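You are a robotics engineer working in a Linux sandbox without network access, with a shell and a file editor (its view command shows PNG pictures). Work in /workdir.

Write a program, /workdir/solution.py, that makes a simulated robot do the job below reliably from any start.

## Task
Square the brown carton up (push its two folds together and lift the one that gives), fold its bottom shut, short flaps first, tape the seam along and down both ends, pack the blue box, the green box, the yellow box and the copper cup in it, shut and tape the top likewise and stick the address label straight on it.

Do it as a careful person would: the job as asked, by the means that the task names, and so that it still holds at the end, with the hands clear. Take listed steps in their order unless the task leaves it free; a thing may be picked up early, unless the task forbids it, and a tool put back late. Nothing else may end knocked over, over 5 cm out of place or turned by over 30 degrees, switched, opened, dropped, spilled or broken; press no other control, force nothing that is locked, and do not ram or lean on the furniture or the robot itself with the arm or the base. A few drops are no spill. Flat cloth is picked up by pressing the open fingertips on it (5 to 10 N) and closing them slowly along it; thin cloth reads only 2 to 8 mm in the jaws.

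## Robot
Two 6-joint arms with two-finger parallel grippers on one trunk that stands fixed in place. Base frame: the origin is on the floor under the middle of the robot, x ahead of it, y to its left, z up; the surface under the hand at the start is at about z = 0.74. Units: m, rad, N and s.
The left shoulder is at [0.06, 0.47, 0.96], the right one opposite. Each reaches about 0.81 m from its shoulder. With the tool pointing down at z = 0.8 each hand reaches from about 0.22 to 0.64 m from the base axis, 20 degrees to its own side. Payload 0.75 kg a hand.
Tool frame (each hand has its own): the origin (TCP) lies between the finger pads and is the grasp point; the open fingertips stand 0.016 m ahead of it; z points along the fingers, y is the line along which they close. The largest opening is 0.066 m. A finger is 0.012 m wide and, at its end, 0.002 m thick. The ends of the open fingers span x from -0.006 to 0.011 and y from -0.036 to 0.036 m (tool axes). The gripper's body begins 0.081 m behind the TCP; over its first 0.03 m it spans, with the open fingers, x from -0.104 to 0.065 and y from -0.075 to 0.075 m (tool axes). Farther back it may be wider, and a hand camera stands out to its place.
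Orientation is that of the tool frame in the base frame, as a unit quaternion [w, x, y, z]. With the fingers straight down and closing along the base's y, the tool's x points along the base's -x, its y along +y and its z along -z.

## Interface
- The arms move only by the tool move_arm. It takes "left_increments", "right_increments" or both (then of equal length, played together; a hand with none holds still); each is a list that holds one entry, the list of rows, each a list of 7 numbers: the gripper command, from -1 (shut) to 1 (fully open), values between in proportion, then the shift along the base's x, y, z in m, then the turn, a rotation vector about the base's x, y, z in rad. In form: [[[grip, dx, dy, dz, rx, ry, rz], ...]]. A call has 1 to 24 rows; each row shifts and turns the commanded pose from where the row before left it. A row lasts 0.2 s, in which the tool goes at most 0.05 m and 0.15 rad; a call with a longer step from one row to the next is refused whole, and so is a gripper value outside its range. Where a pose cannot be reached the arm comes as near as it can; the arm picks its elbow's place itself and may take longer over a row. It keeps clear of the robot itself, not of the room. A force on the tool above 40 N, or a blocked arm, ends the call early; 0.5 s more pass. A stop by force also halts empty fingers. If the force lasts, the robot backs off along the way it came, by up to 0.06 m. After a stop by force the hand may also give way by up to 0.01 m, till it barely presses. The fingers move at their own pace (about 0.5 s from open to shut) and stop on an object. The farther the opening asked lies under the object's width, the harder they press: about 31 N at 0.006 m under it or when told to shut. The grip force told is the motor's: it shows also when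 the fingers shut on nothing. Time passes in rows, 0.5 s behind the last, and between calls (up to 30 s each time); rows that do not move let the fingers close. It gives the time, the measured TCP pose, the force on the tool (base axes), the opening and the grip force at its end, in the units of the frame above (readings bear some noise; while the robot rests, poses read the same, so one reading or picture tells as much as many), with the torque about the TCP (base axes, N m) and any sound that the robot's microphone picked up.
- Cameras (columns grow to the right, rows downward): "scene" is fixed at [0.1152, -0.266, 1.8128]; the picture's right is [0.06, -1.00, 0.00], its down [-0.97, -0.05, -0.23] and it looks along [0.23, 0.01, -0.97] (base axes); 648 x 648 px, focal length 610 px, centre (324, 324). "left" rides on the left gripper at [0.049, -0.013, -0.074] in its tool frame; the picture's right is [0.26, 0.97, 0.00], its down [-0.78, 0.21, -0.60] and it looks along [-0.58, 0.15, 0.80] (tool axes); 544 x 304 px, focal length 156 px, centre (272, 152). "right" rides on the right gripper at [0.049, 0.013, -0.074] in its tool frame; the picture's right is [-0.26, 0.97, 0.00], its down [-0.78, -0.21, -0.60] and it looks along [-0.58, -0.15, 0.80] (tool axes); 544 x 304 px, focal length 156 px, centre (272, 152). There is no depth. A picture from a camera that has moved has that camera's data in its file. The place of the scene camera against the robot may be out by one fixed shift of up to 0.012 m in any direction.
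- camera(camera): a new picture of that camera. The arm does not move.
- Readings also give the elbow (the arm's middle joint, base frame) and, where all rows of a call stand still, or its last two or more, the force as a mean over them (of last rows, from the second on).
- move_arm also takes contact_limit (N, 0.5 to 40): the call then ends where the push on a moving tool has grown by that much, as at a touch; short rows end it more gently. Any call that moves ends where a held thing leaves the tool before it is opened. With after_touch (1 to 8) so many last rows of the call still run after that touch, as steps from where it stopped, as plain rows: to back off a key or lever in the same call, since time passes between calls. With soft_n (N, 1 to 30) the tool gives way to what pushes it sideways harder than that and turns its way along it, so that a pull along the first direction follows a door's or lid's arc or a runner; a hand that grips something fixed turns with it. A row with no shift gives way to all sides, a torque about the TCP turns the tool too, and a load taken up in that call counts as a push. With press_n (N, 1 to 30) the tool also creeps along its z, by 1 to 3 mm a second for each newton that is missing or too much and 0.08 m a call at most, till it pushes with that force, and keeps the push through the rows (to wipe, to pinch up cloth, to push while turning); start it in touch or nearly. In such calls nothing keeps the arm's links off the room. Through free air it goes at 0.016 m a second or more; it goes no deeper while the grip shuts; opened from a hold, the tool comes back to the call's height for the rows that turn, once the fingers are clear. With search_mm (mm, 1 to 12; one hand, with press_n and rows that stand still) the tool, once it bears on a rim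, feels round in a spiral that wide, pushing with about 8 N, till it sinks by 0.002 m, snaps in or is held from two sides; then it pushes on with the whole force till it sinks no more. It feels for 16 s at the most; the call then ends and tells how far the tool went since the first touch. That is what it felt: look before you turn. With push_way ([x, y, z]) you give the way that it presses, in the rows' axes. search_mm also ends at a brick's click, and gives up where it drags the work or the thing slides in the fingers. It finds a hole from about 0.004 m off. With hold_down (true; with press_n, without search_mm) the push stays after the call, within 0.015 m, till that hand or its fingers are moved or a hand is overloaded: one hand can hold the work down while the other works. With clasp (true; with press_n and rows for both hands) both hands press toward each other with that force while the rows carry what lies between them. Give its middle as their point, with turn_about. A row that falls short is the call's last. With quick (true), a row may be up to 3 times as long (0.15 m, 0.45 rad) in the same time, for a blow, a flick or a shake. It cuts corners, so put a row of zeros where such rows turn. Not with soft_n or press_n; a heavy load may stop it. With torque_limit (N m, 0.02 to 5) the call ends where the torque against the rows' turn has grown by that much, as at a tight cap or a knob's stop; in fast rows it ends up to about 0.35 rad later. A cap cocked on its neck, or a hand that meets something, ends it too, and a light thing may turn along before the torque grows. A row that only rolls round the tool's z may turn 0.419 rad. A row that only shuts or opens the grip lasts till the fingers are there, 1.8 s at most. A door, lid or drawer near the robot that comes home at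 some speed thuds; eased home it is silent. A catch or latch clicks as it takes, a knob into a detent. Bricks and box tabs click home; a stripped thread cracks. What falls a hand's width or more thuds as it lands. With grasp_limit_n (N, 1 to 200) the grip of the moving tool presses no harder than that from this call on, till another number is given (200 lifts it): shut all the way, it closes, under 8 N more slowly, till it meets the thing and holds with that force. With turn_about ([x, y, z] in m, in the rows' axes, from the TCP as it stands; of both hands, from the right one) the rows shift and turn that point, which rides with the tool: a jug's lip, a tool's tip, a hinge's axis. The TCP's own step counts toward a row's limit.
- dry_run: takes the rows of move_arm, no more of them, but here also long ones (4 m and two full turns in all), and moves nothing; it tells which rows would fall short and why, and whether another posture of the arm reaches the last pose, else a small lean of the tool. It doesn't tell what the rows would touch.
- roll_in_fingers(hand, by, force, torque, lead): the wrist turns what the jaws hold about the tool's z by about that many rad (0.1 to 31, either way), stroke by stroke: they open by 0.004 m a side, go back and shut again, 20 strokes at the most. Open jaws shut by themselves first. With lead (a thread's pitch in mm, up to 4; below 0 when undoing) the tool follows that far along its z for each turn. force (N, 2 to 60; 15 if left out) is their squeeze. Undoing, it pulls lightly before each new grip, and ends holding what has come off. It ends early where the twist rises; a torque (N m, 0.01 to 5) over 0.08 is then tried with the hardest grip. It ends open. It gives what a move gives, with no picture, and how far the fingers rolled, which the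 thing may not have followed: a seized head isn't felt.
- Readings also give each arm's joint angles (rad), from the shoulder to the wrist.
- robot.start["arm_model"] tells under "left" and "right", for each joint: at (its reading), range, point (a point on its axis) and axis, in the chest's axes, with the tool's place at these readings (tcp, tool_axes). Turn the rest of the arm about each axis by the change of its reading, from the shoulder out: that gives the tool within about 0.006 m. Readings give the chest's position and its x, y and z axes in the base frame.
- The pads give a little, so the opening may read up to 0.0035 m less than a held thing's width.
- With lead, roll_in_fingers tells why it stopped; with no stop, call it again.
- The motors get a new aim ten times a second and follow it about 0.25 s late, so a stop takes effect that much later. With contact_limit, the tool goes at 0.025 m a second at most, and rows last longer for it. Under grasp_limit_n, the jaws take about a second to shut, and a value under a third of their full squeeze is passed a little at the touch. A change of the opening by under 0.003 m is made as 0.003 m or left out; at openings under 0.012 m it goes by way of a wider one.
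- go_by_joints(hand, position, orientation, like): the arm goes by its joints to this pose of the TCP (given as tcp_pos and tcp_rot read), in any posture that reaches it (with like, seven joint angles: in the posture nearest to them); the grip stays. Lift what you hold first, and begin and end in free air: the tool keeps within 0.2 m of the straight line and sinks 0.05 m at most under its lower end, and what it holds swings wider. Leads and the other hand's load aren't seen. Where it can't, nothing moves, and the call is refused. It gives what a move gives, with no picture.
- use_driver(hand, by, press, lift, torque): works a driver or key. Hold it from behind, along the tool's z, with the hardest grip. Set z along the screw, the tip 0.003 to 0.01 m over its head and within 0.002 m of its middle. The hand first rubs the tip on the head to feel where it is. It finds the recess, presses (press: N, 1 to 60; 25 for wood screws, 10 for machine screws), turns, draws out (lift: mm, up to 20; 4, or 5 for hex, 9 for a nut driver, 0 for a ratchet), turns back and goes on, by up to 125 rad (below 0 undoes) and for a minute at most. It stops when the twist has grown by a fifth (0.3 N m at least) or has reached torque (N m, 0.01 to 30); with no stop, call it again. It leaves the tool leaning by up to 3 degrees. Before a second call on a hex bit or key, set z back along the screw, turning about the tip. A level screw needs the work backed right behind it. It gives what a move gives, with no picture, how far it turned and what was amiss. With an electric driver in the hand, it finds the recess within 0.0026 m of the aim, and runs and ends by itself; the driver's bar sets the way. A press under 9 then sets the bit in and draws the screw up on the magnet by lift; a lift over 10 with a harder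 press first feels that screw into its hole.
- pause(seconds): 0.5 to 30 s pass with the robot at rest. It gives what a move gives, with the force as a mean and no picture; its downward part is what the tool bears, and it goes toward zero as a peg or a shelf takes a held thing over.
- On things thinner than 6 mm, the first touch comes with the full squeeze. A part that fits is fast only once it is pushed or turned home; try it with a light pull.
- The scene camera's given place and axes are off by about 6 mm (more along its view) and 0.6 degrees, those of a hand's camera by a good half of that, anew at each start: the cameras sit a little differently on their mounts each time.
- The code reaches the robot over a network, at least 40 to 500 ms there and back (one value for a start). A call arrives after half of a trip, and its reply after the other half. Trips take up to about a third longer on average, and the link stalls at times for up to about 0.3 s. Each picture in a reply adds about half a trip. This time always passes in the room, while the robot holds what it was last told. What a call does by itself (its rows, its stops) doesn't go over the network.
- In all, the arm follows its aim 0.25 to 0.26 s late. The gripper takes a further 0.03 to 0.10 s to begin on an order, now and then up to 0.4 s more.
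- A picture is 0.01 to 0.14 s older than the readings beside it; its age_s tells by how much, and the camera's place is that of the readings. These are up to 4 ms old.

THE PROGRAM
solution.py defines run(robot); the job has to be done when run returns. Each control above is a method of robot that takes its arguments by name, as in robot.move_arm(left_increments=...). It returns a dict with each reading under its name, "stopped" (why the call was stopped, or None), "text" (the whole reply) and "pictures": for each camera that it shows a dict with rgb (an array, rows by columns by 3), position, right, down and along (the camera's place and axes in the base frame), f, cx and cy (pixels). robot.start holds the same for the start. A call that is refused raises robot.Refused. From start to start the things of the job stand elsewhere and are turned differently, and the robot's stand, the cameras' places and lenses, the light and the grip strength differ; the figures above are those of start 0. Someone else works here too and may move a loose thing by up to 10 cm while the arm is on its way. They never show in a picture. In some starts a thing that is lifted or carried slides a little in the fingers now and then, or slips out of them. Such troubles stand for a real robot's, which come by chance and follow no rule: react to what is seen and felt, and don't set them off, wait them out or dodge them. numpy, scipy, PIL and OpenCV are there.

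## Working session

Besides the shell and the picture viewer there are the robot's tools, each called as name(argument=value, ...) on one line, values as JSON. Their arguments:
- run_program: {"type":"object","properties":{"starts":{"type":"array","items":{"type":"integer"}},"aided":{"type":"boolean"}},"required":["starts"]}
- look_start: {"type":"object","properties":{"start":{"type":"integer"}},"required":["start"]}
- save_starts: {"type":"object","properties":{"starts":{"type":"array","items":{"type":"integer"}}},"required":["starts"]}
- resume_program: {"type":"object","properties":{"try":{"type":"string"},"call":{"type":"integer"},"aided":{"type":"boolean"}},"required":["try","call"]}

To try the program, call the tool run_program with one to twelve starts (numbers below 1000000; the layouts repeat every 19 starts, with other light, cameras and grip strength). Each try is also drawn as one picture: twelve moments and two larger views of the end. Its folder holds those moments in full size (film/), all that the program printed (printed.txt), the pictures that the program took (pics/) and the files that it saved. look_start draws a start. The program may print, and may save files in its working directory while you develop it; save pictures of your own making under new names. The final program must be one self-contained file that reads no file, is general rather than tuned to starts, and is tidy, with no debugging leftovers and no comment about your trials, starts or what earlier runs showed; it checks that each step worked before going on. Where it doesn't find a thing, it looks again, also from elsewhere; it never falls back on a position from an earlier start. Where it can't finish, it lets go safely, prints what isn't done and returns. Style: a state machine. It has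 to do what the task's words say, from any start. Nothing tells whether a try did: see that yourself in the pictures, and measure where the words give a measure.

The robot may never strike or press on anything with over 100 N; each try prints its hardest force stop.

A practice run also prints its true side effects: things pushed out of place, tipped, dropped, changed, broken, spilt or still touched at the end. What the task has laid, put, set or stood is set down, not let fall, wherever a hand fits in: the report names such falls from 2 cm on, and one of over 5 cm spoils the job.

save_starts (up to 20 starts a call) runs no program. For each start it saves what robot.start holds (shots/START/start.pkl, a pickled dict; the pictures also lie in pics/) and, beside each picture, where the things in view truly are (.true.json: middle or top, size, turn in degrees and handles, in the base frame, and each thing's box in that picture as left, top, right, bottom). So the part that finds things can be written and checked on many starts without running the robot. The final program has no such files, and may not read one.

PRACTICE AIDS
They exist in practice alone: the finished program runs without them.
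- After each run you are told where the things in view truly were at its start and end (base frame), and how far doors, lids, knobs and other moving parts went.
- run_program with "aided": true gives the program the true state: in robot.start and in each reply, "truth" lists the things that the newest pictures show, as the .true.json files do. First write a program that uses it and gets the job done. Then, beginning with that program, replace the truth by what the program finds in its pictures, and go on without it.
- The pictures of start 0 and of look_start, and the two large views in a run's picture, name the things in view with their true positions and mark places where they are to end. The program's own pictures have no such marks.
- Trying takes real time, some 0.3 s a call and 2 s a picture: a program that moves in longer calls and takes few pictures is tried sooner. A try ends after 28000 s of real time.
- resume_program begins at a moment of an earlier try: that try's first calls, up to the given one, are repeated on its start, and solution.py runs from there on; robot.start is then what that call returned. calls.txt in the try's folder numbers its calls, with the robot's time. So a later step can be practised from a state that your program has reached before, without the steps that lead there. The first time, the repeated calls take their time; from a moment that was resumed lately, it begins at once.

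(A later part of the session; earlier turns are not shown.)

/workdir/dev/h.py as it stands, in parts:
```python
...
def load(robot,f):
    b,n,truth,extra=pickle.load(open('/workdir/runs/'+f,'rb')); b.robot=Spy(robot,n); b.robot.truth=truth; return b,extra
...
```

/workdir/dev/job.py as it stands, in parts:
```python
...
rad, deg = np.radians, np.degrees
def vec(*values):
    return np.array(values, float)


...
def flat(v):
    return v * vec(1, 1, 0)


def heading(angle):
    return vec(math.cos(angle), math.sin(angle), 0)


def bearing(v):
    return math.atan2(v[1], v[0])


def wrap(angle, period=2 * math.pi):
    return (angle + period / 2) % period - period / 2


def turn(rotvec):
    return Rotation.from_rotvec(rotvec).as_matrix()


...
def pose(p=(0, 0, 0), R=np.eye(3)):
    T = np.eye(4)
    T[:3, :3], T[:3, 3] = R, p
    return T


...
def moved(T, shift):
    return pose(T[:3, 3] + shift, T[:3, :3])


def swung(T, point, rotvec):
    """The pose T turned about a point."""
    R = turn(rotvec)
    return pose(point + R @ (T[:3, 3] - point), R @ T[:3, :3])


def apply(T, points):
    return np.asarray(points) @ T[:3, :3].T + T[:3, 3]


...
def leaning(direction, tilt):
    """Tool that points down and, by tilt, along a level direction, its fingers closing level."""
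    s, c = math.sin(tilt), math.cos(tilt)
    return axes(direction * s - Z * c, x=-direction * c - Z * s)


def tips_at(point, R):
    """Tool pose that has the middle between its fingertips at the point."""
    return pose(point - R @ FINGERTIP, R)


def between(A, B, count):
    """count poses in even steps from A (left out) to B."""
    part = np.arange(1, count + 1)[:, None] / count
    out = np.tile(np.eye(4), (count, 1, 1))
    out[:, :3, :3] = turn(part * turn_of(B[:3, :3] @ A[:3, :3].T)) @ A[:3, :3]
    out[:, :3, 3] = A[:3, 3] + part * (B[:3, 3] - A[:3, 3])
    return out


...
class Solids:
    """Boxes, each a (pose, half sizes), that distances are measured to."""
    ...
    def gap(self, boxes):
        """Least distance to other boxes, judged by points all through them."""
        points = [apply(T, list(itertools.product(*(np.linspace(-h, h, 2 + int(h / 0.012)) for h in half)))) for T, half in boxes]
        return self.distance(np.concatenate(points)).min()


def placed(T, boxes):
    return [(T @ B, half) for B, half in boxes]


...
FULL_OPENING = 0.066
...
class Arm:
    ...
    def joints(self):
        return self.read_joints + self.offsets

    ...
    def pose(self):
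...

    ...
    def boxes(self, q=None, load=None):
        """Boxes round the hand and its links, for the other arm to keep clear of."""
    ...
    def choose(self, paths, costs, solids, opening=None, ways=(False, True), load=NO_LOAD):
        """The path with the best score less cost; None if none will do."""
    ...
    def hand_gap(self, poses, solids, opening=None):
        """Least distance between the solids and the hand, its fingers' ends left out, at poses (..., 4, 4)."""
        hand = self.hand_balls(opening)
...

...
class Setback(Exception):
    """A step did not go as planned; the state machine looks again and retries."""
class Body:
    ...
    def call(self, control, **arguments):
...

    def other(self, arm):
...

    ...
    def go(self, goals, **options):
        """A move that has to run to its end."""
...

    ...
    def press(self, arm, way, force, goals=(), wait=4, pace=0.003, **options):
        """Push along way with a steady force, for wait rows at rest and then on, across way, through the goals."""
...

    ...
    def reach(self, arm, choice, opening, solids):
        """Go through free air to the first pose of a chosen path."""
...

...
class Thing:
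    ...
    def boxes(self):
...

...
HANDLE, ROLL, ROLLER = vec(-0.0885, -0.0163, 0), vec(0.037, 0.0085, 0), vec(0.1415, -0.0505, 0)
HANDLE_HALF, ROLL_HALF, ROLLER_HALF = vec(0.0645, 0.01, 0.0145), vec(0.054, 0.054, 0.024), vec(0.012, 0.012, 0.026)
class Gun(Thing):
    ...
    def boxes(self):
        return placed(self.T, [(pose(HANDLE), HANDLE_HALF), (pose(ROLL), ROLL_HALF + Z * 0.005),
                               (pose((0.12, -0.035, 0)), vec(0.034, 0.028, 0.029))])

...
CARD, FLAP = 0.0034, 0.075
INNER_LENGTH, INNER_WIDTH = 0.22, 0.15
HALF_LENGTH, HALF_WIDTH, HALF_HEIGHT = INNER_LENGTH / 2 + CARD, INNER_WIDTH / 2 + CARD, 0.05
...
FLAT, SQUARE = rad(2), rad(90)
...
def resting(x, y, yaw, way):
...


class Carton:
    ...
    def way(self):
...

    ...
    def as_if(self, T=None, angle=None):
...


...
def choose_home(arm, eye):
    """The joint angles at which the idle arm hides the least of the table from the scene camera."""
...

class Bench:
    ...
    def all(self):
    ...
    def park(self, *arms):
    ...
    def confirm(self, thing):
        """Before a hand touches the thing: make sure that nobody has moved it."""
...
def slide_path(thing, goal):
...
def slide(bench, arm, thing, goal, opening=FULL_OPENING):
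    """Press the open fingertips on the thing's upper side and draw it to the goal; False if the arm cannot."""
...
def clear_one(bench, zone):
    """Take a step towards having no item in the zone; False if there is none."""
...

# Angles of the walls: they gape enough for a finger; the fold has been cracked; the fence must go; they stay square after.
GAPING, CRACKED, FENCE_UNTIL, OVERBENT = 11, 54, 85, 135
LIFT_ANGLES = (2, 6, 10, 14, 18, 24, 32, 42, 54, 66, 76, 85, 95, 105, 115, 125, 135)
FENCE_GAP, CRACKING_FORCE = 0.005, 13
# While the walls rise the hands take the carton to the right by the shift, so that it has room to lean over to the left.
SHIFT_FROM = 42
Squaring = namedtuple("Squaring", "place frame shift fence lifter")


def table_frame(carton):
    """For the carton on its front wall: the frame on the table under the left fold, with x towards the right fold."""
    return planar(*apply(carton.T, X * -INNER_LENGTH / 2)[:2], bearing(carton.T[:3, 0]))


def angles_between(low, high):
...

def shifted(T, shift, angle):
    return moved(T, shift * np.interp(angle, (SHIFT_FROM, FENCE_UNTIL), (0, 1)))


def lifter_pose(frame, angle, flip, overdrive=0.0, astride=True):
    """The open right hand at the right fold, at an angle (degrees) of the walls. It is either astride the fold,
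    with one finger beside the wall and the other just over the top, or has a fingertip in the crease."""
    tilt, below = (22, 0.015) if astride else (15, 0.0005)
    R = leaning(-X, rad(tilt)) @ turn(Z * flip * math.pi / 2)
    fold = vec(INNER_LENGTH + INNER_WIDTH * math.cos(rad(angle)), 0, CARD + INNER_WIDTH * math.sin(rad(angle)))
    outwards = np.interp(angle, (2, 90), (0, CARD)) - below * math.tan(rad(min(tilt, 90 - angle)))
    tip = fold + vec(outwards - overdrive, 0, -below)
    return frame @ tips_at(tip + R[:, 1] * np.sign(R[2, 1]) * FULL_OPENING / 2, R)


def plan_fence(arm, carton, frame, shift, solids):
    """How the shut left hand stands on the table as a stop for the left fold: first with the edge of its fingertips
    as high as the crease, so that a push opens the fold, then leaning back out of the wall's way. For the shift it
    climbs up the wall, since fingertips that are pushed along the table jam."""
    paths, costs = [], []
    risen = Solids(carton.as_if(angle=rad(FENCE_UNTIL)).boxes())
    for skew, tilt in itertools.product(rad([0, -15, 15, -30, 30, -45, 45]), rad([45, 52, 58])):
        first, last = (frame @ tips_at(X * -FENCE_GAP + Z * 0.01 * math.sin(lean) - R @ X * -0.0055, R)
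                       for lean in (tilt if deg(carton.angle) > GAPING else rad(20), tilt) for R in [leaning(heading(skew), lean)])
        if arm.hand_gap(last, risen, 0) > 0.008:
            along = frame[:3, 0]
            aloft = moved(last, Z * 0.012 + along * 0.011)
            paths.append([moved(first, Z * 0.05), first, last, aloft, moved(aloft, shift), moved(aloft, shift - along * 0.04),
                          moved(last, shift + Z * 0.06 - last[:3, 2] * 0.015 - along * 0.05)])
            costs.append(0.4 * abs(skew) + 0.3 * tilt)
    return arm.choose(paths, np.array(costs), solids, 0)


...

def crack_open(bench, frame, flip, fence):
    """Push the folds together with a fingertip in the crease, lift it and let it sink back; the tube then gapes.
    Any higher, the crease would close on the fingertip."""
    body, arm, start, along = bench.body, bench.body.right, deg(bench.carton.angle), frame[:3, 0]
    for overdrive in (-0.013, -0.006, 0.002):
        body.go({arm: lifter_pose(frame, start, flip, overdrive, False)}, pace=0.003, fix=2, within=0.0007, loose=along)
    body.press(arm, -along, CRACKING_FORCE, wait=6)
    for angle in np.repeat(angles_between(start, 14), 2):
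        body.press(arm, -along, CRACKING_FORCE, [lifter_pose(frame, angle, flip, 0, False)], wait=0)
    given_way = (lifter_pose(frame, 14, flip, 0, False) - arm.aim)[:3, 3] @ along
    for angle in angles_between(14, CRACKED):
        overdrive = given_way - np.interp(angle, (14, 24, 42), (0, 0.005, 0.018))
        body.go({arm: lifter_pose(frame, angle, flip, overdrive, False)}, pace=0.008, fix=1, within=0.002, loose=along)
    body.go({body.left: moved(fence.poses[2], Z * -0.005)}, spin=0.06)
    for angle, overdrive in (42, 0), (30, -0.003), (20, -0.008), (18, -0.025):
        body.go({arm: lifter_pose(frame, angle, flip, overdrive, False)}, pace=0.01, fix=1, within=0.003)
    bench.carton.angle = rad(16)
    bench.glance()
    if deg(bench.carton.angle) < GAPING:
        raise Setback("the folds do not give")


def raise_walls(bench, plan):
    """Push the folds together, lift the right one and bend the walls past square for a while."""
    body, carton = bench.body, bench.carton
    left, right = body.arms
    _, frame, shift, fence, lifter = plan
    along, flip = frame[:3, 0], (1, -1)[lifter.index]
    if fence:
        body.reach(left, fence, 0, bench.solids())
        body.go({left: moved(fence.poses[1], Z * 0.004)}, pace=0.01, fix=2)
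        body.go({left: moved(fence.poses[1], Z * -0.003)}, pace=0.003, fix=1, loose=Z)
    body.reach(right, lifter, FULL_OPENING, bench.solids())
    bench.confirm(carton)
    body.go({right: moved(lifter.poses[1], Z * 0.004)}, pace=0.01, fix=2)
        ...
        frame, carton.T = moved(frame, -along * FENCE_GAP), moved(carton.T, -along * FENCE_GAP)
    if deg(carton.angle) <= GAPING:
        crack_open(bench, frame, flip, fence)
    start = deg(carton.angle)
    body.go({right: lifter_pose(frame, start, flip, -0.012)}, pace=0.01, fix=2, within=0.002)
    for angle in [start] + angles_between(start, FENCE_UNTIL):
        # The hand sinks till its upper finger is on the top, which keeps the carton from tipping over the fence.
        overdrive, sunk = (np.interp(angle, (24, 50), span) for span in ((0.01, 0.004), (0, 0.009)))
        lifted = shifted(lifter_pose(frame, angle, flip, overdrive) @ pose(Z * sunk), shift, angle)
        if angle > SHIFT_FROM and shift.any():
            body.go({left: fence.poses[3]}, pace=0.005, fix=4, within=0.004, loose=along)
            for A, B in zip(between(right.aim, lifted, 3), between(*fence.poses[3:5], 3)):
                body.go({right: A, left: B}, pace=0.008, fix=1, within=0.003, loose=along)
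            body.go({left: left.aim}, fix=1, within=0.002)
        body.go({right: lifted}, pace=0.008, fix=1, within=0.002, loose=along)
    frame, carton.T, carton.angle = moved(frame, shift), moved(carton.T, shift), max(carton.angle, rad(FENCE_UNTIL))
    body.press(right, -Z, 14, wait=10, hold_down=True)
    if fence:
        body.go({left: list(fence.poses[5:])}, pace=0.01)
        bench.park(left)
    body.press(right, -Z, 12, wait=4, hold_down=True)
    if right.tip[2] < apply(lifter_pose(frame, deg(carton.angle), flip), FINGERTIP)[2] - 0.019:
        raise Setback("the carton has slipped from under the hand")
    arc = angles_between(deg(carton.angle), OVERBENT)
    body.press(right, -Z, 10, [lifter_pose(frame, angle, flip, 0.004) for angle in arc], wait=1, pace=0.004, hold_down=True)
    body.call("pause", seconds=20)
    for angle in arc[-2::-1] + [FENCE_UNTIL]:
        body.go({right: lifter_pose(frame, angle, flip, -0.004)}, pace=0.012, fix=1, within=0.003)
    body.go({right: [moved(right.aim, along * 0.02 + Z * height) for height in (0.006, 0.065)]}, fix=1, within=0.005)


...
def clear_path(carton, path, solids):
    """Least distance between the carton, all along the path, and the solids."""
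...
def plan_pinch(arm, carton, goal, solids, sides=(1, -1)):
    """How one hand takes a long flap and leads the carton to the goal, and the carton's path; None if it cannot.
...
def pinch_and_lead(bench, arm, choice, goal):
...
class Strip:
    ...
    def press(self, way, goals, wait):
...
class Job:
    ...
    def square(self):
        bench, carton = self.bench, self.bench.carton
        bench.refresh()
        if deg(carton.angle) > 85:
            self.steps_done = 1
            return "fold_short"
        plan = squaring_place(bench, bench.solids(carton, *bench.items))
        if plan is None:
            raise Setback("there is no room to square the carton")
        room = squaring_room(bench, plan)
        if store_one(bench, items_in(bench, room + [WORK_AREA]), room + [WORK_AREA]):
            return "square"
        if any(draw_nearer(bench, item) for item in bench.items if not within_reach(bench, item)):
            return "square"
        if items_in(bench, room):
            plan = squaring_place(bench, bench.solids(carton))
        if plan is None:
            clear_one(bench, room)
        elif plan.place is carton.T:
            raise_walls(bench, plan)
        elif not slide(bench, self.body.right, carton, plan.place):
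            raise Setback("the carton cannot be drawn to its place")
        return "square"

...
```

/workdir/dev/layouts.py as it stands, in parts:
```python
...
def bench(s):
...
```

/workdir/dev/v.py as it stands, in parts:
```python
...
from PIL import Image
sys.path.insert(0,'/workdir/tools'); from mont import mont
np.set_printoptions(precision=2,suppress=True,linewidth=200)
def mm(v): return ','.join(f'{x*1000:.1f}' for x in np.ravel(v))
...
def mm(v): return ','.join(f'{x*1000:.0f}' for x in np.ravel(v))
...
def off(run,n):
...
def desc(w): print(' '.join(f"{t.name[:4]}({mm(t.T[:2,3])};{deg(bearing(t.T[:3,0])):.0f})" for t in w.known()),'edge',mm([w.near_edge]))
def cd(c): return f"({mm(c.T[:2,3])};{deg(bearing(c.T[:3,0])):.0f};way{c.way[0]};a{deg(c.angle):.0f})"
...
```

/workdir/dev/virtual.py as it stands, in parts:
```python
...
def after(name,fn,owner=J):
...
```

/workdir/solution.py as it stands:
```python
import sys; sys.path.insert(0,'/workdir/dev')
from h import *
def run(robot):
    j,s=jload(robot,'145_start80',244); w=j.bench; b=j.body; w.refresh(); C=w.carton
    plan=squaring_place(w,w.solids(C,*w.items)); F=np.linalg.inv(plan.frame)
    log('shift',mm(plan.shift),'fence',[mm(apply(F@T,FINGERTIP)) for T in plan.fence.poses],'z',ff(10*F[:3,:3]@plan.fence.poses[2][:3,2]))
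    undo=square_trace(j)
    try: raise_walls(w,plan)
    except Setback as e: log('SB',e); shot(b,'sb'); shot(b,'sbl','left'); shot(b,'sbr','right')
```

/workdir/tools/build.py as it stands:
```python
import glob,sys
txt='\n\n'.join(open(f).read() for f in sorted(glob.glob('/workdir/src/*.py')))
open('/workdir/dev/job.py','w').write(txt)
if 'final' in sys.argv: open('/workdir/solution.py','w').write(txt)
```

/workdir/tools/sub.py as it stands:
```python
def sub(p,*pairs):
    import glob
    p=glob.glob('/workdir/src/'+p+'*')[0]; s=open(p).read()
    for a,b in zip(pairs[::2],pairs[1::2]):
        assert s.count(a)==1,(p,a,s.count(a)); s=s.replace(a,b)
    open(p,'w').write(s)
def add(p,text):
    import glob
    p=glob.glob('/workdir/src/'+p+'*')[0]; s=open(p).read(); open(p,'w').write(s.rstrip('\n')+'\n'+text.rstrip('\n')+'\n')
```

```bash
cd /workdir && cp -r src /tmp/src_ctx17 && tools/py - <<'E'
import sys; sys.path.insert(0,'/workdir/tools')
from sub import *
s=open('/workdir/src/58_squaring.py').read()
a=s.index('# Angles of the walls'); b=s.index('def table_frame')
s=s[:a]+'''# Angles of the walls: they gape enough for a finger; the fold has been cracked; the fence must go; they stay square after.
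GAPING, CRACKED, FENCE_UNTIL, OVERBENT = 11, 54, 85, 135
LIFT_ANGLES = (2, 6, 10, 14, 18, 24, 32, 42, 54, 66, 76, 85, 95, 105, 115, 125, 130, 135)
FENCE_GAP, CRACKING_FORCE = 0.005, 13
Squaring = namedtuple("Squaring", "place frame overbent fence lifter")


'''+s[b:]
a=s.index('def shifted'); b=s.index('def lifter_pose'); s=s[:a]+s[b:]
a=s.index('def plan_fence'); b=s.index('def crack_open')
s=s[:a]+'''def plan_fence(arm, carton, frame, solids):
    """How the shut left hand stands on the table as a stop for the left fold: first with the edge of its fingertips
    as high as the crease, so that a push opens the fold, then leaning back out of the wall's way."""
    paths, costs, along = [], [], frame[:3, 0]
    risen = Solids(carton.as_if(angle=rad(FENCE_UNTIL)).boxes())
    for skew, tilt in itertools.product(rad([0, -15, 15, -30, 30, -45, 45]), rad([45, 52, 58])):
        first, last = (frame @ tips_at(X * -FENCE_GAP + Z * 0.01 * math.sin(lean) - R @ X * -0.0055, R)
                       for lean in (tilt if deg(carton.angle) > GAPING else rad(20), tilt) for R in [leaning(heading(skew), lean)])
        if arm.hand_gap(last, risen, 0) > 0.008:
            paths.append([moved(first, Z * 0.05), first, last, moved(last, Z * 0.012 - along * 0.029),
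                          moved(last, Z * 0.06 - last[:3, 2] * 0.015 - along * 0.05)])
            costs.append(0.4 * abs(skew) + 0.3 * tilt)
    return arm.choose(paths, np.array(costs), solids, 0)


def plan_lifter(arm, carton, frame, overbent, solids):
    start, paths = deg(carton.angle), []
    for flip in (1, -1):
        behind = lifter_pose(frame, start, flip, -0.01, start > GAPING)
        paths.append([moved(behind, Z * 0.06), behind] + [lifter_pose(frame, angle, flip) for angle in angles_between(max(start, GAPING), overbent)])
    return arm.choose(paths, 0, solids, FULL_OPENING)


def plan_squaring(body, carton, solids, least, overbent):
    """How the hands raise the walls, with no fence if these stand high enough; None if no plan scores the least."""
    needs_fence = carton.angle < rad(62)
    rising = [box for angle in (14, 24, 42, 76, 105, overbent) if rad(angle) > carton.angle for box in carton.as_if(angle=rad(angle)).boxes()]
    if solids.gap(rising) < 0.009 + 0.02 * least:
        return None
    for aside in (0, -0.035):
        frame = table_frame(carton) @ pose(Y * aside)
        lifter = plan_lifter(body.right, carton, frame, overbent, solids)
        fence = plan_fence(body.left, carton, frame, solids) if lifter and needs_fence else None
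        if lifter and lifter.score > least + 0.25 and (not needs_fence or fence and fence.score > least - 3 * abs(aside)):
            return Squaring(carton.T, frame, overbent, fence, lifter)
    return None


def squaring_place(bench, solids):
    """The plan for the nearest pose of the carton in which it can be squared with ease, or else at all; or None.
    It is turned only if need be."""
    body, carton, now = bench.body, bench.carton, bearing(bench.carton.T[:3, 0])
    places = [resting(x, y, yaw, ON_FRONT) for x, y, yaw in itertools.product(
        np.arange(max(0.325, bench.near_edge + 0.09), 0.5, 0.015), np.arange(-0.26, 0.02, 0.01), [now, *rad([-100, -93, -86, -79])])]
    places.sort(key=lambda T: np.linalg.norm(flat(T[:3, 3] - carton.T[:3, 3])) + 0.3 * (abs(turn_between(carton.T, T)) > 0.01))
    places = [T for T in places if solids.gap(carton.as_if(T).boxes()) > 0.004]
    for least, margin, overbent in (0.15, 0.01, OVERBENT), (0.05, 0.005, OVERBENT), (0.05, 0.005, 130), (-0.1, 0.005, 125):
        def plan_at(T):
            return plan_squaring(body, carton.as_if(T, FLAT), solids, least, overbent)

        plan = plan_squaring(body, carton, solids, least - 0.1, overbent) or next((
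            plan_at(T) for T in places if all(plan_at(moved(T, Y * off)) for off in (0, margin, -margin))
            and clear_path(carton, slide_path(carton, T), solids) > margin / 3), None)
        if plan:
            return plan
    return None


def squaring_room(bench, plan):
    """The boxes that the carton, on its way and when it rises, and the left arm take up."""
    carton = bench.carton
    return ([box for T in slide_path(carton, plan.place) for box in carton.as_if(T).boxes()]
            + carton.as_if(plan.place, rad(plan.overbent)).boxes()
            + [box for q in (plan.fence.joints[1:3] if plan.fence else []) for box in bench.body.left.boxes(q)])


def swing_round(bench, spin):
    """Turn the flat carton by a push against its rim near a corner; pressed from above it would only follow straight.
    It turns about a point beyond its middle. False if there is no room for that."""
    body, carton, solids = bench.body, bench.carton, bench.solids(bench.carton)
    middle, best = table_frame(carton) @ pose(X * FLAT_HALF[0]), None
    for side, (spot, inwards) in itertools.product((1, -1), ((vec(0.14, -FLAT_HALF[1], 0), Y), (vec(-FLAT_HALF[0], -0.08, 0), X))):
        mirror = side * vec(np.sign(spin), 1, 1)
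        spot, inwards = apply(middle, spot * mirror), middle[:3, :3] @ (inwards * mirror)
        lever = np.cross(spot - middle[:3, 3], inwards)[2]
        pivot = middle[:3, 3] + np.cross(Z, inwards) * GYRATION ** 2 / lever
        arc = np.array([swung(np.eye(4), pivot, Z * angle) for angle in np.linspace(0, spin, 2 + int(abs(spin) / 0.07))])
        if clear_path(carton, arc @ carton.T, solids) < 0.006:
            continue
        touches = [tips_at(spot - inwards * 0.005 + Z * (0.003 + 0.006 * math.sin(tilt)), leaning(turn(Z * skew) @ -inwards, tilt) @ turn(Z * flip))
                   for skew, tilt, flip in itertools.product(rad([0, -45, 45, -80, 80]), rad([5, 20, 35]), (0, math.pi))]
        paths = [[moved(T, Z * 0.06 - inwards * 0.012), moved(T, -inwards * 0.012), *arc @ T, moved(arc[-1] @ T, Z * 0.06 - inwards * 0.015)]
                 for T in touches]
        for arm in body.arms:
            choice = arm.choose(paths, 0.02 / abs(lever), solids, 0)
            if choice and (best is None or choice.score > best[1].score):
                best = arm, choice, arc[-1] @ carton.T
    if best:
        arm, choice, goal = best
        bench.park(body.other(arm))
        body.reach(arm, choice, 0, bench.solids())
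        bench.confirm(carton)
        for T in choice.poses[1:]:
            body.go({arm: T}, pace=0.01, fix=2, within=0.002)
        carton.T = goal
    return bool(best)


'''+s[b:]
s=s.replace('Squaring = namedtuple','''# Half the length and width of the flat carton, and how far from its middle it bears on the table.
FLAT_HALF, GYRATION = ((INNER_LENGTH + INNER_WIDTH) / 2, HALF_HEIGHT + FLAP), 0.13
Squaring = namedtuple''',1)
s=s.replace("_, frame, shift, fence, lifter = plan","_, frame, overbent, fence, lifter = plan")
a=s.index('        lifted = shifted('); b=s.index('    body.press(right, -Z, 14')
s=s[:a]+'''        body.go({right: lifter_pose(frame, angle, flip, overdrive) @ pose(Z * sunk)}, pace=0.008, fix=1, within=0.002, loose=along)
    carton.angle = max(carton.angle, rad(FENCE_UNTIL))
'''+s[b:]
s=s.replace("fence.poses[5:]","fence.poses[3:]").replace("angles_between(deg(carton.angle), OVERBENT)","angles_between(deg(carton.angle), overbent)")
s=s.replace('''    body.call("pause", seconds=20)
''','''    for _ in range(1 if overbent == OVERBENT else 4):
        body.call("pause", seconds=20)
''')
open('/workdir/src/58_squaring.py','w').write(s)
sub('10','''def between(A, B, count):''','''def turn_between(A, B):
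    """By how much the x axis of B is turned to the left of that of A, seen from above."""
    return wrap(bearing(B[:3, 0]) - bearing(A[:3, 0]))


def between(A, B, count):''')
sub('90','''        if plan is None:
            clear_one(bench, room)
        elif plan.place is carton.T:
            raise_walls(bench, plan)
        elif not slide(bench, self.body.right, carton, plan.place):
            raise Setback("the carton cannot be drawn to its place")
''','''        if plan is None:
            clear_one(bench, room)
        elif plan.place is carton.T:
            raise_walls(bench, plan)
        else:
            spin = turn_between(carton.T, plan.place)
            if not (abs(spin) > 0.03 and swing_round(bench, spin)) and not slide(bench, self.body.right, carton, plan.place):
                raise Setback("the carton cannot be drawn to its place")
''')
E
python3 tools/build.py && cat > /tmp/sq2.py <<'E'
import pickle,time,sys
from v import *
import job as J
L=pickle.load(open('/workdir/dev/layouts.pkl','rb'))
for s in map(int,sys.argv[1:]):
    w=L[s]; t=time.time(); C=w.carton; p=squaring_place(w,w.solids(C,*w.items))
    print(s,cd(C),'->',p and (mm(p.place[:2,3]),round(deg(bearing(p.place[:3,0]))),p.place is C.T,p.overbent,'%.2f %.2f'%(p.fence.score,p.lifter.score)),'%.0fs'%(time.time()-t),flush=True)
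E
(tools/py /tmp/sq2.py 0 1 2 3 4 5 6 7 8 > /tmp/a.txt 2>&1 & tools/py /tmp/sq2.py 9 10 11 12 13 14 15 16 17 18 >/tmp/b.txt 2>&1; wait; cat /tmp/a.txt /tmp/b.txt)
```

```text
Traceback (most recent call last):
  File "/tmp/sq2.py", line 6, in <module>
    w=L[s]; t=time.time(); C=w.carton; p=squaring_place(w,w.solids(C,*w.items))
                                                          ~~~~~~~~^^^^^^^^^^^^
  File "/workdir/dev/job.py", line 1060, in solids
    fixed = [ROBOT_PLATE, ROBOT_POST, *ARM_FEET, (pose(self.eye), np.full(3, 0.05)), *self.unknown]
                                                       ^^^^^^^^
AttributeError: 'Bench' object has no attribute 'eye'
Traceback (most recent call last):
  File "/tmp/sq2.py", line 6, in <module>
    w=L[s]; t=time.time(); C=w.carton; p=squaring_place(w,w.solids(C,*w.items))
                                                          ~~~~~~~~^^^^^^^^^^^^
  File "/workdir/dev/job.py", line 1060, in solids
    fixed = [ROBOT_PLATE, ROBOT_POST, *ARM_FEET, (pose(self.eye), np.full(3, 0.05)), *self.unknown]
                                                       ^^^^^^^^
AttributeError: 'Bench' object has no attribute 'eye'
```

```bash
cd /workdir && tools/py - <<'E'
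import pickle
from v import *
L=pickle.load(open('/workdir/dev/layouts.pkl','rb'))
for w in L:
    vars(w).setdefault('eye',w.cameras[None].given[:3,3])
    for a in w.body.arms:
        vars(a).setdefault('held',None)
        if vars(a).get('home') is None: a.home=choose_home(a,w.eye)
pickle.dump(L,open('/workdir/dev/layouts.pkl','wb'))
E
(tools/py /tmp/sq2.py 0 1 2 3 4 5 6 7 8 > /tmp/a.txt 2>&1 & tools/py /tmp/sq2.py 9 10 11 12 13 14 15 16 17 18 >/tmp/b.txt 2>&1; wait; cat /tmp/a.txt /tmp/b.txt)
```

```text
0 (371,-263;-80;way90;a2) -> ('355,-210', -80, False, 135, '0.26 1.00') 5s
1 (391,-144;-94;way90;a2) -> ('391,-144', -94, True, 135, '0.40 1.00') 4s
2 (420,-125;-90;way90;a2) -> ('420,-125', -90, True, 135, '0.30 0.63') 4s
3 (371,-148;-79;way90;a2) -> ('355,-120', -79, False, 135, '0.19 0.76') 6s
4 (329,-165;-85;way90;a2) -> ('340,-140', -85, False, 135, '0.30 0.50') 5s
5 (388,-102;-83;way90;a2) -> ('370,-50', -83, False, 135, '0.30 1.00') 5s
6 (404,-76;-85;way90;a2) -> ('400,-30', -85, False, 135, '0.30 0.95') 5s
7 (378,-188;-98;way90;a2) -> None 24s
8 (370,-125;-90;way90;a2) -> ('370,-125', -90, True, 135, '0.30 1.00') 4s
9 (333,-102;-105;way90;a2) -> ('340,-100', -93, False, 135, '0.30 1.00') 5s
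10 (370,-125;-90;way90;a2) -> ('370,-125', -90, True, 135, '0.30 1.00') 4s
11 (329,-91;-60;way90;a2) -> ('340,-90', -93, False, 135, '0.30 1.00') 6s
12 (324,-210;-83;way90;a2) -> ('340,-180', -83, False, 135, '0.30 0.46') 5s
13 (427,-154;-124;way90;a2) -> ('385,-110', -100, False, 135, '0.19 0.99') 11s
14 (335,-159;-84;way90;a2) -> ('335,-159', -84, True, 135, '0.30 1.00') 4s
15 (340,-86;-80;way90;a2) -> ('355,-80', -80, False, 135, '0.19 0.95') 4s
16 (536,-236;-99;way90;a2) -> ('460,-150', -99, False, 135, '0.26 1.00') 5s
17 (371,-166;-119;way90;a2) -> ('370,-170', -86, False, 135, '0.30 1.00') 6s
18 (410,-181;-74;way90;a2) -> ('400,-170', -74, False, 135, '0.19 0.60') 4s
```

```bash
cd /workdir && cat > /tmp/sq3.py <<'E'
from v import *
j=off('145_start83',197); w=j.bench; b=w.body; C=w.carton; S=w.solids(C,*w.items); desc(w); out=[]
for x,y,yaw in itertools.product(np.arange(.31,.42,.015),np.arange(-.27,-.17,.01),(-100,-93,-86,-79,-72)):
    c=C.as_if(resting(x,y,rad(yaw),ON_FRONT),FLAT); g0=min(S.gap(c.as_if(angle=rad(a)).boxes()) for a in(2,24,42))
    if g0<.004: continue
    A=max([a for a in(95,105,110,115,120,125,130,135) if S.gap(c.as_if(angle=rad(a)).boxes())>.008],default=0)
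    if A<105: continue
    best=(-9,)
    for aside in(0,-.035):
        fr=table_frame(c)@pose(Y*aside); l=plan_lifter(b.right,c,fr,A,S); f=l and plan_fence(b.left,c,fr,S)
        if f: best=max(best,(f.score+3*abs(aside),l.score,aside))
    if best[0]>-.3: out.append((A,round(best[0],2),round(best[1],2),best[2],mm([x,y]),yaw,mm([g0])))
for o in sorted(out,reverse=True)[:14]: print(*o)
E
tools/py /tmp/sq3.py; tools/py tools/mont.py view/a.png 2 1 runs/145_start83/p_sb269.png runs/145_start83/p_sb532.png 2>&1 | tail -1; ls runs/145_start83 | tr '\n' ' '
```

```text
cart(357,-224;-81) labe(436,35;-147) tape(441,-558;-18) blue(316,278;0) gree(527,222;71) yell(279,110;70) copp(337,190;15) leaf(676,-274;-3) edge 232
125 0.04 0.46 0 340,-240 -79 8
120 0.25 0.47 -0.035 355,-230 -79 13
115 0.2 0.55 -0.035 340,-220 -79 25
115 0.09 0.68 -0.035 355,-220 -79 22
115 0.0 0.42 -0.035 325,-210 -86 19
110 0.06 0.84 -0.035 340,-210 -79 25
calls.txt ck_0.pkl ck_111.pkl ck_135.pkl ck_165.pkl ck_197.pkl ck_278.pkl ck_297.pkl ck_379.pkl ck_398.pkl ck_414.pkl ck_430.pkl ck_446.pkl ck_462.pkl ck_541.pkl ck_560.pkl ck_576.pkl ck_592.pkl ck_608.pkl ck_624.pkl ck_640.pkl ck_656.pkl ck_728.pkl ck_98.pkl ck_sb129.pkl ck_sb269.pkl ck_sb370.pkl ck_sb532.pkl ck_sb727.pkl film film.png log.txt p_end.pkl p_end.png p_sb129.pkl p_sb129.png p_sb269.pkl p_sb269.png p_sb370.pkl p_sb370.png p_sb532.pkl p_sb532.png p_sb727.pkl p_sb727.png p_sv129.png p_sv269.png p_sv370.png p_sv532.png p_sv727.png pics printed.txt solution.py 
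```

View /workdir/runs/145_start83/p_sv532.png

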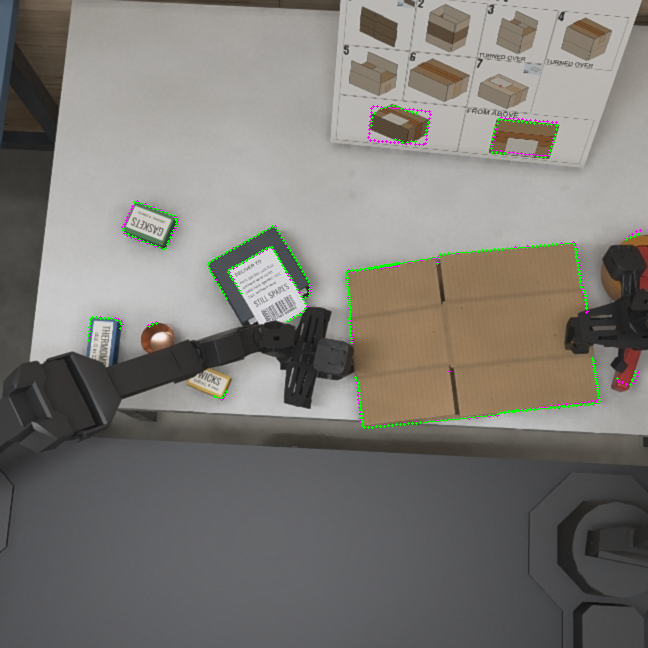

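```bash
cd /workdir && tools/py - <<'E'
import sys; sys.path.insert(0,'/workdir/tools')
from sub import *
sub('58','''    for _ in range(1 if overbent == OVERBENT else 4):
        body.call("pause", seconds=20)
''','''    body.call("pause", seconds=20)
''','115, 125, 130, 135)','115, 125, 135)',
'''# Angles of the walls: they gape enough for a finger; the fold has been cracked; the fence must go; they stay square after.
GAPING, CRACKED, FENCE_UNTIL, OVERBENT = 11, 54, 85, 135''','''# Angles of the walls: they gape enough for a finger; the fold has been cracked; they can be pushed on without a fence;
# the fence must go; they stay square after.
GAPING, CRACKED, RAISED, FENCE_UNTIL, OVERBENT = 11, 54, 62, 85, 135''',
'needs_fence = carton.angle < rad(62)','needs_fence = carton.angle < rad(RAISED)',
'(0.05, 0.005, 130), (-0.1, 0.005, 125):','(0.05, 0.005, 115), (-0.1, 0.003, 115):',
'carton.as_if(T, FLAT), solids, least, overbent)','carton.as_if(T, carton.angle if deg(carton.angle) > RAISED else FLAT), solids, least, overbent)',
'''    It is turned only if need be."""''','''    It is turned only if need be. Where room is short, the walls are first raised by less and the carton is moved again."""''',
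'''def crack_open''','''def shift_carton(bench, goal):
    """Take a step towards having the carton, which lies on its front wall, at the goal; False if the hands cannot."""
    body, carton = bench.body, bench.carton
    if deg(carton.angle) < RAISED:
        spin = turn_between(carton.T, goal)
        return abs(spin) > 0.03 and swing_round(bench, spin) or slide(bench, body.right, carton, goal)
    for arm in body.right, body.left:
        plan = plan_pinch(arm, carton, goal, bench.solids(carton))
        if plan:
            pinch_and_lead(bench, arm, plan[0], goal)
            return True
    return False


def crack_open''')
sub('90','''        else:
            spin = turn_between(carton.T, plan.place)
            if not (abs(spin) > 0.03 and swing_round(bench, spin)) and not slide(bench, self.body.right, carton, plan.place):
                raise Setback("the carton cannot be drawn to its place")
''','''        elif not shift_carton(bench, plan.place):
            raise Setback("the carton cannot be drawn to its place")
''')
E
python3 tools/build.py; tools/py /tmp/sq2.py 7; tools/py - <<'E'
from v import *
j=off('145_start83',197); w=j.bench; C=w.carton
def show():
    p=squaring_place(w,w.solids(C,*w.items)); print(cd(C),'->',p and (mm(p.place[:2,3]),round(deg(bearing(p.place[:3,0]))),p.place is C.T,p.overbent,p.fence and p.fence.score,p.lifter.score)); return p
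p=show(); C.T=p.place; C.angle=rad(75); p=show()
for a in w.body.arms: q=plan_pinch(a,C,p.place,w.solids(C)); print(a.side,q and q[0].score)
E
grep -n "def fit_carton" -A42 src/50_bench.py
```

```text
7 (378,-188;-98;way90;a2) -> None 26s
(357,-224;-81;way90;a2) -> ('340,-220', -81, False, 115, np.float64(0.2739779934211894), np.float64(0.4806470668301041))
(340,-220;-81;way90;a75) -> ('415,-260', -81, False, 135, None, np.float64(1.0))
left None
right 0.5228134245239855
142:    def fit_carton(self, view):
143-        """Fit place and, while the tube can still shear, angle of the carton: from where it was, else from anywhere,
144-        else with its flaps otherwise. It rests on the face that it was on before or after its last move."""
145-        before = self.carton.as_if()
146-
147-        def searched(model, angles):
148-            for angle, T in itertools.product([model.angle, *rad([] if model.rigid else angles)], model.last_move or [model.T]):
149-                guess = model.as_if(T, angle)
150-                view.search(guess, guess.guesses(*T[:2, 3]), self.area, [])
151-                yield guess
152-
153-        refolded = (guess for short, long in rad([(0, 0), (90, 0), (90, 55), (90, 90)])
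154-                    for guess in searched(before.with_flaps(False, short, short).with_flaps(True, long, long), [] if long else [70, 110]))
155-        found = (self.fit_best(view, itertools.chain([before.as_if()], searched(before, [90, 70, 50, 30, 15, 110, 2])), 0.1) > 0.7
156-                 or before.angle > rad(60) and self.fit_best(view, refolded, 0) > 0.75)
157-        if found:
158-            self.carton.last_move = ()
159-        else:
160-            vars(self.carton).update(vars(before))
161-        return found
162-
163-    def seen_near(self, T):
164-        """The pose in which the carton is seen while it is being rolled through T."""
165-        carton = self.carton.as_if(T)
166-        adjust([self.look()], [carton], [pose_knob(carton, "T", T, (0.01, 0.02, 0.02, 0.3, 0.03, 0.1))], self.known(self.carton), (20, 12, 6, 3))
167-        return carton.T
168-
169-    def find_table(self, view):
170-        """The cells that belong to the table, and where its near edge is."""
171-        bright = cv2.morphologyEx(np.uint8(view.on_table(view.mask(WHITE)) > 0.5), cv2.MORPH_OPEN, np.ones((5, 5)))
172-        self.near_edge = GRID_X[np.argmax(bright[:, (GRID_Y > -0.4) & (GRID_Y < 0.3)].mean(1) > 0.2)]
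173-        self.area = (GRID[..., 0] > self.near_edge - 0.02) & (GRID[..., 0] < 0.75) & (GRID[..., 1] < 0.45)
174-
175-    def find_spots(self, views):
176-        """The spots at which an item stands safely on the table, whose left edge is found by the views' votes."""
177-        rows = (GRID_X > self.near_edge + 0.03) & (GRID_X < 0.6)
178-        bright = sum(view.on_table(view.mask(WHITE))[rows].sum(0) for view in views)
179-        seen = sum(view.on_table(1 - view.mask(DARK))[rows].sum(0) for view in views)
180-        left_edge = GRID_Y[(GRID_Y > 0.25) & (bright <= 0.45 * seen)].min(initial=GRID_Y[-1])
181-        spots = GRID[::6, ::6].reshape(-1, 3)
182-        x, y = spots[:, :2].T
183-        self.spots = spots[(x > self.near_edge + 0.06) & (x < 0.56) & (y > -0.16) & (y < min(left_edge - 0.055, 0.36))]
184-
```

```bash
cd /workdir && sed -i "s/^j=off('145_start83',197); w=j.bench;/w=pickle.load(open('dev\/layouts.pkl','rb'))[7];/; s/for x,y,yaw in itertools.product(np.arange(.31,.42,.015),np.arange(-.27,-.17,.01),(-100,-93,-86,-79,-72))/for x,y,yaw in itertools.product(np.arange(.325,.42,.015),np.arange(-.27,-.17,.01),(-98,-93,-86,-79,-72))/; s/if A<105/if A<95/" /tmp/sq3.py && sed -i '1a import pickle' /tmp/sq3.py && tools/py /tmp/sq3.py; grep -h "tape(" runs/145_start83/log.txt runs/*start45/log.txt runs/*start64/log.txt | head -8 | cut -c1-200; sed -n 100,141p src/50_bench.py
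```

```text
cart(378,-188;-98) labe(435,39;-146) tape(452,-546;-20) gree(524,226;71) yell(277,112;-110) blue(615,-47;-94) copp(335,193;165) leaf(680,-254;0) edge 228
135 0.34 0.47 -0.035 325,-240 -93 5
110 0.12 0.26 -0.035 340,-210 -79 20
105 0.3 0.51 -0.035 355,-210 -72 8
95 0.3 0.76 -0.035 340,-210 -72 9
95 0.29 0.51 -0.035 340,-220 -72 5
95 0.19 0.7 -0.035 355,-200 -72 17
728 END square cart(-8,8;-1) labe(1,-4;0) tape(8,-17;-2) blue(3,-3;1) gree(3,-4;-0) yell(2,-2;-0) copp(2,-3;30) leaf(1,-7;0)
123 END square cart(-1,-3;-1) labe(2,-3;-1) tape(-2,-4;-0) gree(4,-2;-0) yell(2,-2;-0) blue(4,-4;0) copp(2,-2;35) leaf(5,-9;-3)
620 END fold_long cart(-50,18;-44) labe(2,-4;0) tape(-3,-5;-0) gree(5,-3;-1) yell(3,-2;-0) blue(3,-3;0) copp(3,-4;26) leaf(1,-12;-3)
965 END pack cart(-0,-4;-0) labe(2,-4;0) tape(-4,-6;-0) gree(5,-4;-1) yell(3,-2;-0) blue(5,-4;0) copp(3,-4;26) leaf(1,-12;-3)
                self.locate(thing, view)
        return view

    def glance(self):
        """Fit the carton anew while a hand is on it; it is then known to be near where it was."""
        carton, kept = self.carton, copy.deepcopy(vars(self.carton))
        if not self.refine(carton, self.look(), *self.carton_knobs()):
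            vars(carton).update(kept)

    def confirm(self, thing):
        """Before a hand touches the thing: make sure that nobody has moved it."""
        share, count = self.agreement(thing, self.look())
        if share < 0.45 and count > 25:
            raise Setback(f"the {thing.name} is not where it was")

    def fit_best(self, view, guesses, favour):
        """Fit the carton from each guess and keep the best fit, the first by some favour; tells how well it agrees."""
        carton, fits = self.carton, []
        for guess in guesses:
            vars(carton).update(vars(guess))
            for _ in range(2):
                self.refine(carton, view, *self.carton_knobs())
            fits.append((self.agreement(carton, view)[0] + (0 if fits else favour), carton.as_if()))
            if fits[-1][0] > 0.9:
                break
        share, best = max(fits, key=lambda fit: fit[0])
        vars(carton).update(vars(best))
        return share

    def fit_flaps(self):
        """Find out how far the upper long flaps are shut; False, and nothing is changed, if no angles agree with the view."""
        before, angles = self.carton.as_if(), itertools.product(rad([90, 55, 25, 0]), repeat=2)
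        found = self.fit_best(self.look(), [before.with_flaps(True, *pair) for pair in angles], 0.1) > 0.65
        if not found:
            vars(self.carton).update(vars(before))
        return found

    def carton_knobs(self):
        carton = self.carton
        loose = [key for key in FLAPS if carton.angle > rad(20) and carton.long[key] != SQUARE]
        return [flap_knob(carton.long, key, 0.05) for key in loose] + [number_knob(carton, "angle", 0.2 * (not carton.rigid), carton.angle)]
```

```bash
cd /workdir && tools/py - <<'E'
import sys; sys.path.insert(0,'/workdir/tools')
from sub import *
sub('40','''        return placed(self.T, [(pose(HANDLE), HANDLE_HALF), (pose(ROLL), ROLL_HALF + Z * 0.005),
                               (pose((0.12, -0.035, 0)), vec(0.034, 0.028, 0.029))])''','''        roll = [(pose(ROLL, turn(Z * angle)), vec(0.054, 0.022, 0.029)) for angle in rad([0, 45, 90, 135])]
        return placed(self.T, [(pose(HANDLE), HANDLE_HALF), *roll, (pose((0.12, -0.035, 0)), vec(0.034, 0.028, 0.029))])''')
E
grep -n "gun.boxes\|\.boxes()\[" src/*.py; python3 tools/build.py; tools/py /tmp/sq3.py; tools/py /tmp/sq2.py 7;  sed -n 1,99p src/50_bench.py; grep -n "def number_knob" -B12 -A45 src/45_seeing.py
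```

```text
cart(378,-188;-98) labe(435,39;-146) tape(452,-546;-20) gree(524,226;71) yell(277,112;-110) blue(615,-47;-94) copp(335,193;165) leaf(680,-254;0) edge 228
135 0.34 0.47 -0.035 325,-240 -93 5
110 0.12 0.26 -0.035 340,-210 -79 20
105 0.3 0.52 -0.035 355,-210 -72 8
95 0.3 0.76 -0.035 340,-210 -72 9
95 0.29 0.51 -0.035 340,-220 -72 5
95 0.19 0.75 -0.035 355,-200 -72 17
7 (378,-188;-98;way90;a2) -> None 33s
# ---------------------------------------------------------------- knowing the table

HOMES = [vec(swing, pitch, bend, 0, math.pi - pitch - bend, 0)
         for swing, pitch, bend in ((-0.6, -0.6, 1.9), (-0.6, -0.7, 2.25), (-1.2, -0.7, 2.25), (-1.8, -0.7, 2.25))]
JOINT_SPREAD = rad([1.5, 1, 1, 4, 2, 3])
BEFORE_LOOKING = [(pose((0.5, 0, TABLE)), (0.5, 0.8, 0.09)), (pose((0.75, -0.2, 0.87), turn(Y * 0.3)), (0.14, 0.3, 0.2))]


def choose_home(arm, eye):
    """The joint angles at which the idle arm hides the least of the table from the scene camera."""
    points = np.mgrid[0.25:0.62:0.04, -0.45:0.33:0.04, 0.75:0.91:0.15].reshape(3, -1).T
    return min(HOMES, key=lambda q: np.any([entry(part(*box), eye, points) < 1 for box in arm.boxes(q)], 0).mean().round(2))


class Bench:
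    """The things on the table, and the cameras that keep track of them."""

    def __init__(self, body):
        self.body = body
        self.cameras = {arm: Camera(arm) for arm in (None, *body.arms)}
        self.carton, self.feeder, self.gun, self.leaflet = Carton(angle=FLAT), Feeder(), Gun(), Leaflet()
        self.items, self.label = make_items(), Thing("label", 2 * LABEL_HALF, WHITE)
        self.area = self.near_edge = self.spots = None
        self.unknown = BEFORE_LOOKING
        self.eye = np.array(body.robot.start["pictures"]["scene"]["position"])
        for arm in body.arms:
            arm.home = choose_home(arm, self.eye)

    @property
    def all(self):
        return [self.carton, self.feeder, self.gun, *self.items, self.leaflet]

    def known(self, *left_out):
        return [thing for thing in self.all if thing.T is not None and thing not in left_out]

    def solids(self, *left_out):
        fixed = [ROBOT_PLATE, ROBOT_POST, *ARM_FEET, (pose(self.eye), np.full(3, 0.05)), *self.unknown]
        return Solids(fixed + [box for thing in self.known(*left_out) for box in thing.boxes()])

    def park(self, *arms):
        for arm in arms or self.body.arms:
            if not arm.parked:
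                self.body.travel(arm, arm.home + arm.offsets, self.solids())

    def look(self, arm=None):
        """A view from the scene camera or from that of an arm."""
        camera = self.cameras[arm]
        picture = self.body.call("camera", camera=camera.name)["pictures"][camera.name]
        screens = [box for other in self.body.arms if other is not arm for box in other.boxes(load=NO_LOAD)]
        return View(camera, picture, [ROBOT_PLATE] + screens)

    def agreement(self, thing, view):
        return view.agreement(thing, [piece for other in self.known(thing) for piece in other.parts()])

    def refine(self, thing, view, *knobs):
        """Fit the thing to the view; True if it is then seen where it is thought to be."""
        adjust([view], [thing], [table_knob(thing), *knobs], self.known(thing))
        share, count = self.agreement(thing, view)
        return share > 0.55 and count > 12

    def search(self, thing, view, within=np.inf):
        """Look for the thing in the view, within some distance of where it was; if it is not there, its pose is kept."""
        before = thing.T
        thing.T = pose((0.4, -0.1, TABLE)) if before is None else before
        area = self.area & (np.linalg.norm((GRID - thing.T[:3, 3])[..., :2], axis=-1) < within)
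        others = self.known(thing) if thing is self.leaflet else self.known(self.carton, *self.items) if thing in self.items else []
        fixed = [piece for other in others for piece in other.parts()]
        for _ in range(2):
            match = view.search(thing, thing.guesses(*thing.T[:2, 3]), area, fixed)
        if match > thing.least_match and (thing is self.leaflet or self.refine(thing, view)):
            return True
        thing.T = before
        return False

    def locate(self, thing, view, within=np.inf):
        """Bring the thing's pose up to date; False if the view does not show it."""
        before = thing.T
        if self.refine(thing, view):
            return True
        thing.T = before
        return self.search(thing, view, within)

    def look_closely(self, arm, thing):
        """Bring the thing's pose up to date with the camera of the hand that is over it. If that does not show it,
        the scene camera has to look again, and is then believed."""
        before = thing.T
        thing.missed = not self.locate(thing, self.look(arm), 0.13) and not thing.missed
        if thing.missed or np.linalg.norm((thing.T - before)[:3, 3]) > 0.012:
            raise Setback(f"the {thing.name} is not where it was")

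    def refresh(self):
        """Get the arms out of sight and bring all that the scene camera shows up to date."""
        self.park()
        view, carton = self.look(), self.carton
        if not self.fit_carton(view):
            raise Setback("the carton is not to be seen")
        for thing in self.known(carton, self.leaflet):
            share, count = self.agreement(thing, view)
            if share < 0.5 and count > 25:
151-        return best[0]
152-
153-
154-def on_parts(parts, index, local):
155-    M = np.array([piece.M for piece in parts])[index]
156-    return np.einsum("nij,nj->ni", M[:, :3, :3], local) + M[:, :3, 3]
157-
158-
159-# Something that a fit may change: put(values) sets it, now holds its present values, spread tells how large they likely are.
160-Knob = namedtuple("Knob", "put now spread")
161-
162-
163:def number_knob(owner, name, spread, expected):
164-    return Knob(lambda values: setattr(owner, name, expected + values.reshape(np.shape(expected))),
165-                np.atleast_1d(getattr(owner, name) - expected), np.atleast_1d(spread))
166-
167-
168-def flap_knob(flaps, key, spread):
169-    present = flaps[key]
170-    return Knob(lambda values: flaps.update({key: present + values[0]}), np.zeros(1), vec(spread))
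171-
172-
173-def pose_knob(owner, name, frame, spread, expected=None):
174-    """Shifts along and turns about the axes of the frame, away from the expected pose (or the present one)."""
175-    present = np.linalg.inv(frame) @ getattr(owner, name)
176-    start = present if expected is None else np.linalg.inv(frame) @ expected
177-    now = present @ np.linalg.inv(start)
178-    return Knob(lambda values: setattr(owner, name, frame @ pose(values[:3], turn(values[3:])) @ start),
179-                np.r_[now[:3, 3], turn_of(now[:3, :3])], np.array(spread))
180-
181-
182-def table_knob(thing):
183-    return pose_knob(thing, "T", pose(thing.T[:3, 3]), (0.04, 0.04, 0, 0, 0, 0.2))
184-
185-
186-def adjust(views, things, knobs, others=(), reaches=(10, 5, 3)):
187-    """Turn the knobs till the things' outlines lie on the edges seen in the views."""
188-    spread = np.concatenate([knob.spread for knob in knobs])
189-    splits = np.cumsum([len(knob.spread) for knob in knobs])[:-1]
190-    free = np.diag(spread)[spread > 0]
191-    x = np.concatenate([knob.now for knob in knobs])[spread > 0] / spread[spread > 0]
192-
193-    def misses(values, sightings):
194-        for knob, mine in zip(knobs, np.split(values @ free, splits)):
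195-            knob.put(mine)
196-        parts = {thing: thing.parts() for thing in things}
197-        return np.concatenate([view.misses(parts[thing], edges) for view, thing, edges in sightings])
198-
199-    for reach in reaches:
200-        sightings = [(view, thing, view.edges(thing.parts(), [piece for other in (*things, *others) if other is not thing
201-                                                              for piece in other.parts()], reach))
202-                     for view in views for thing in things]
203-        now = misses(x, sightings)
204-        slope = np.column_stack([(misses(x + step, sightings) - now) / 1e-3 for step in 1e-3 * np.eye(len(x))])
205-        change = np.zeros(len(x))
206-        for width in reach * vec(1, 0.7, 0.5, 0.35, 0.25, 0.25, 0.25):
207-            weighted = slope.T / (1 + ((now + slope @ change) / width) ** 2) / (reach / 2) ** 2
208-            change = -np.linalg.solve(weighted @ slope + np.eye(len(x)), weighted @ now + x)
```

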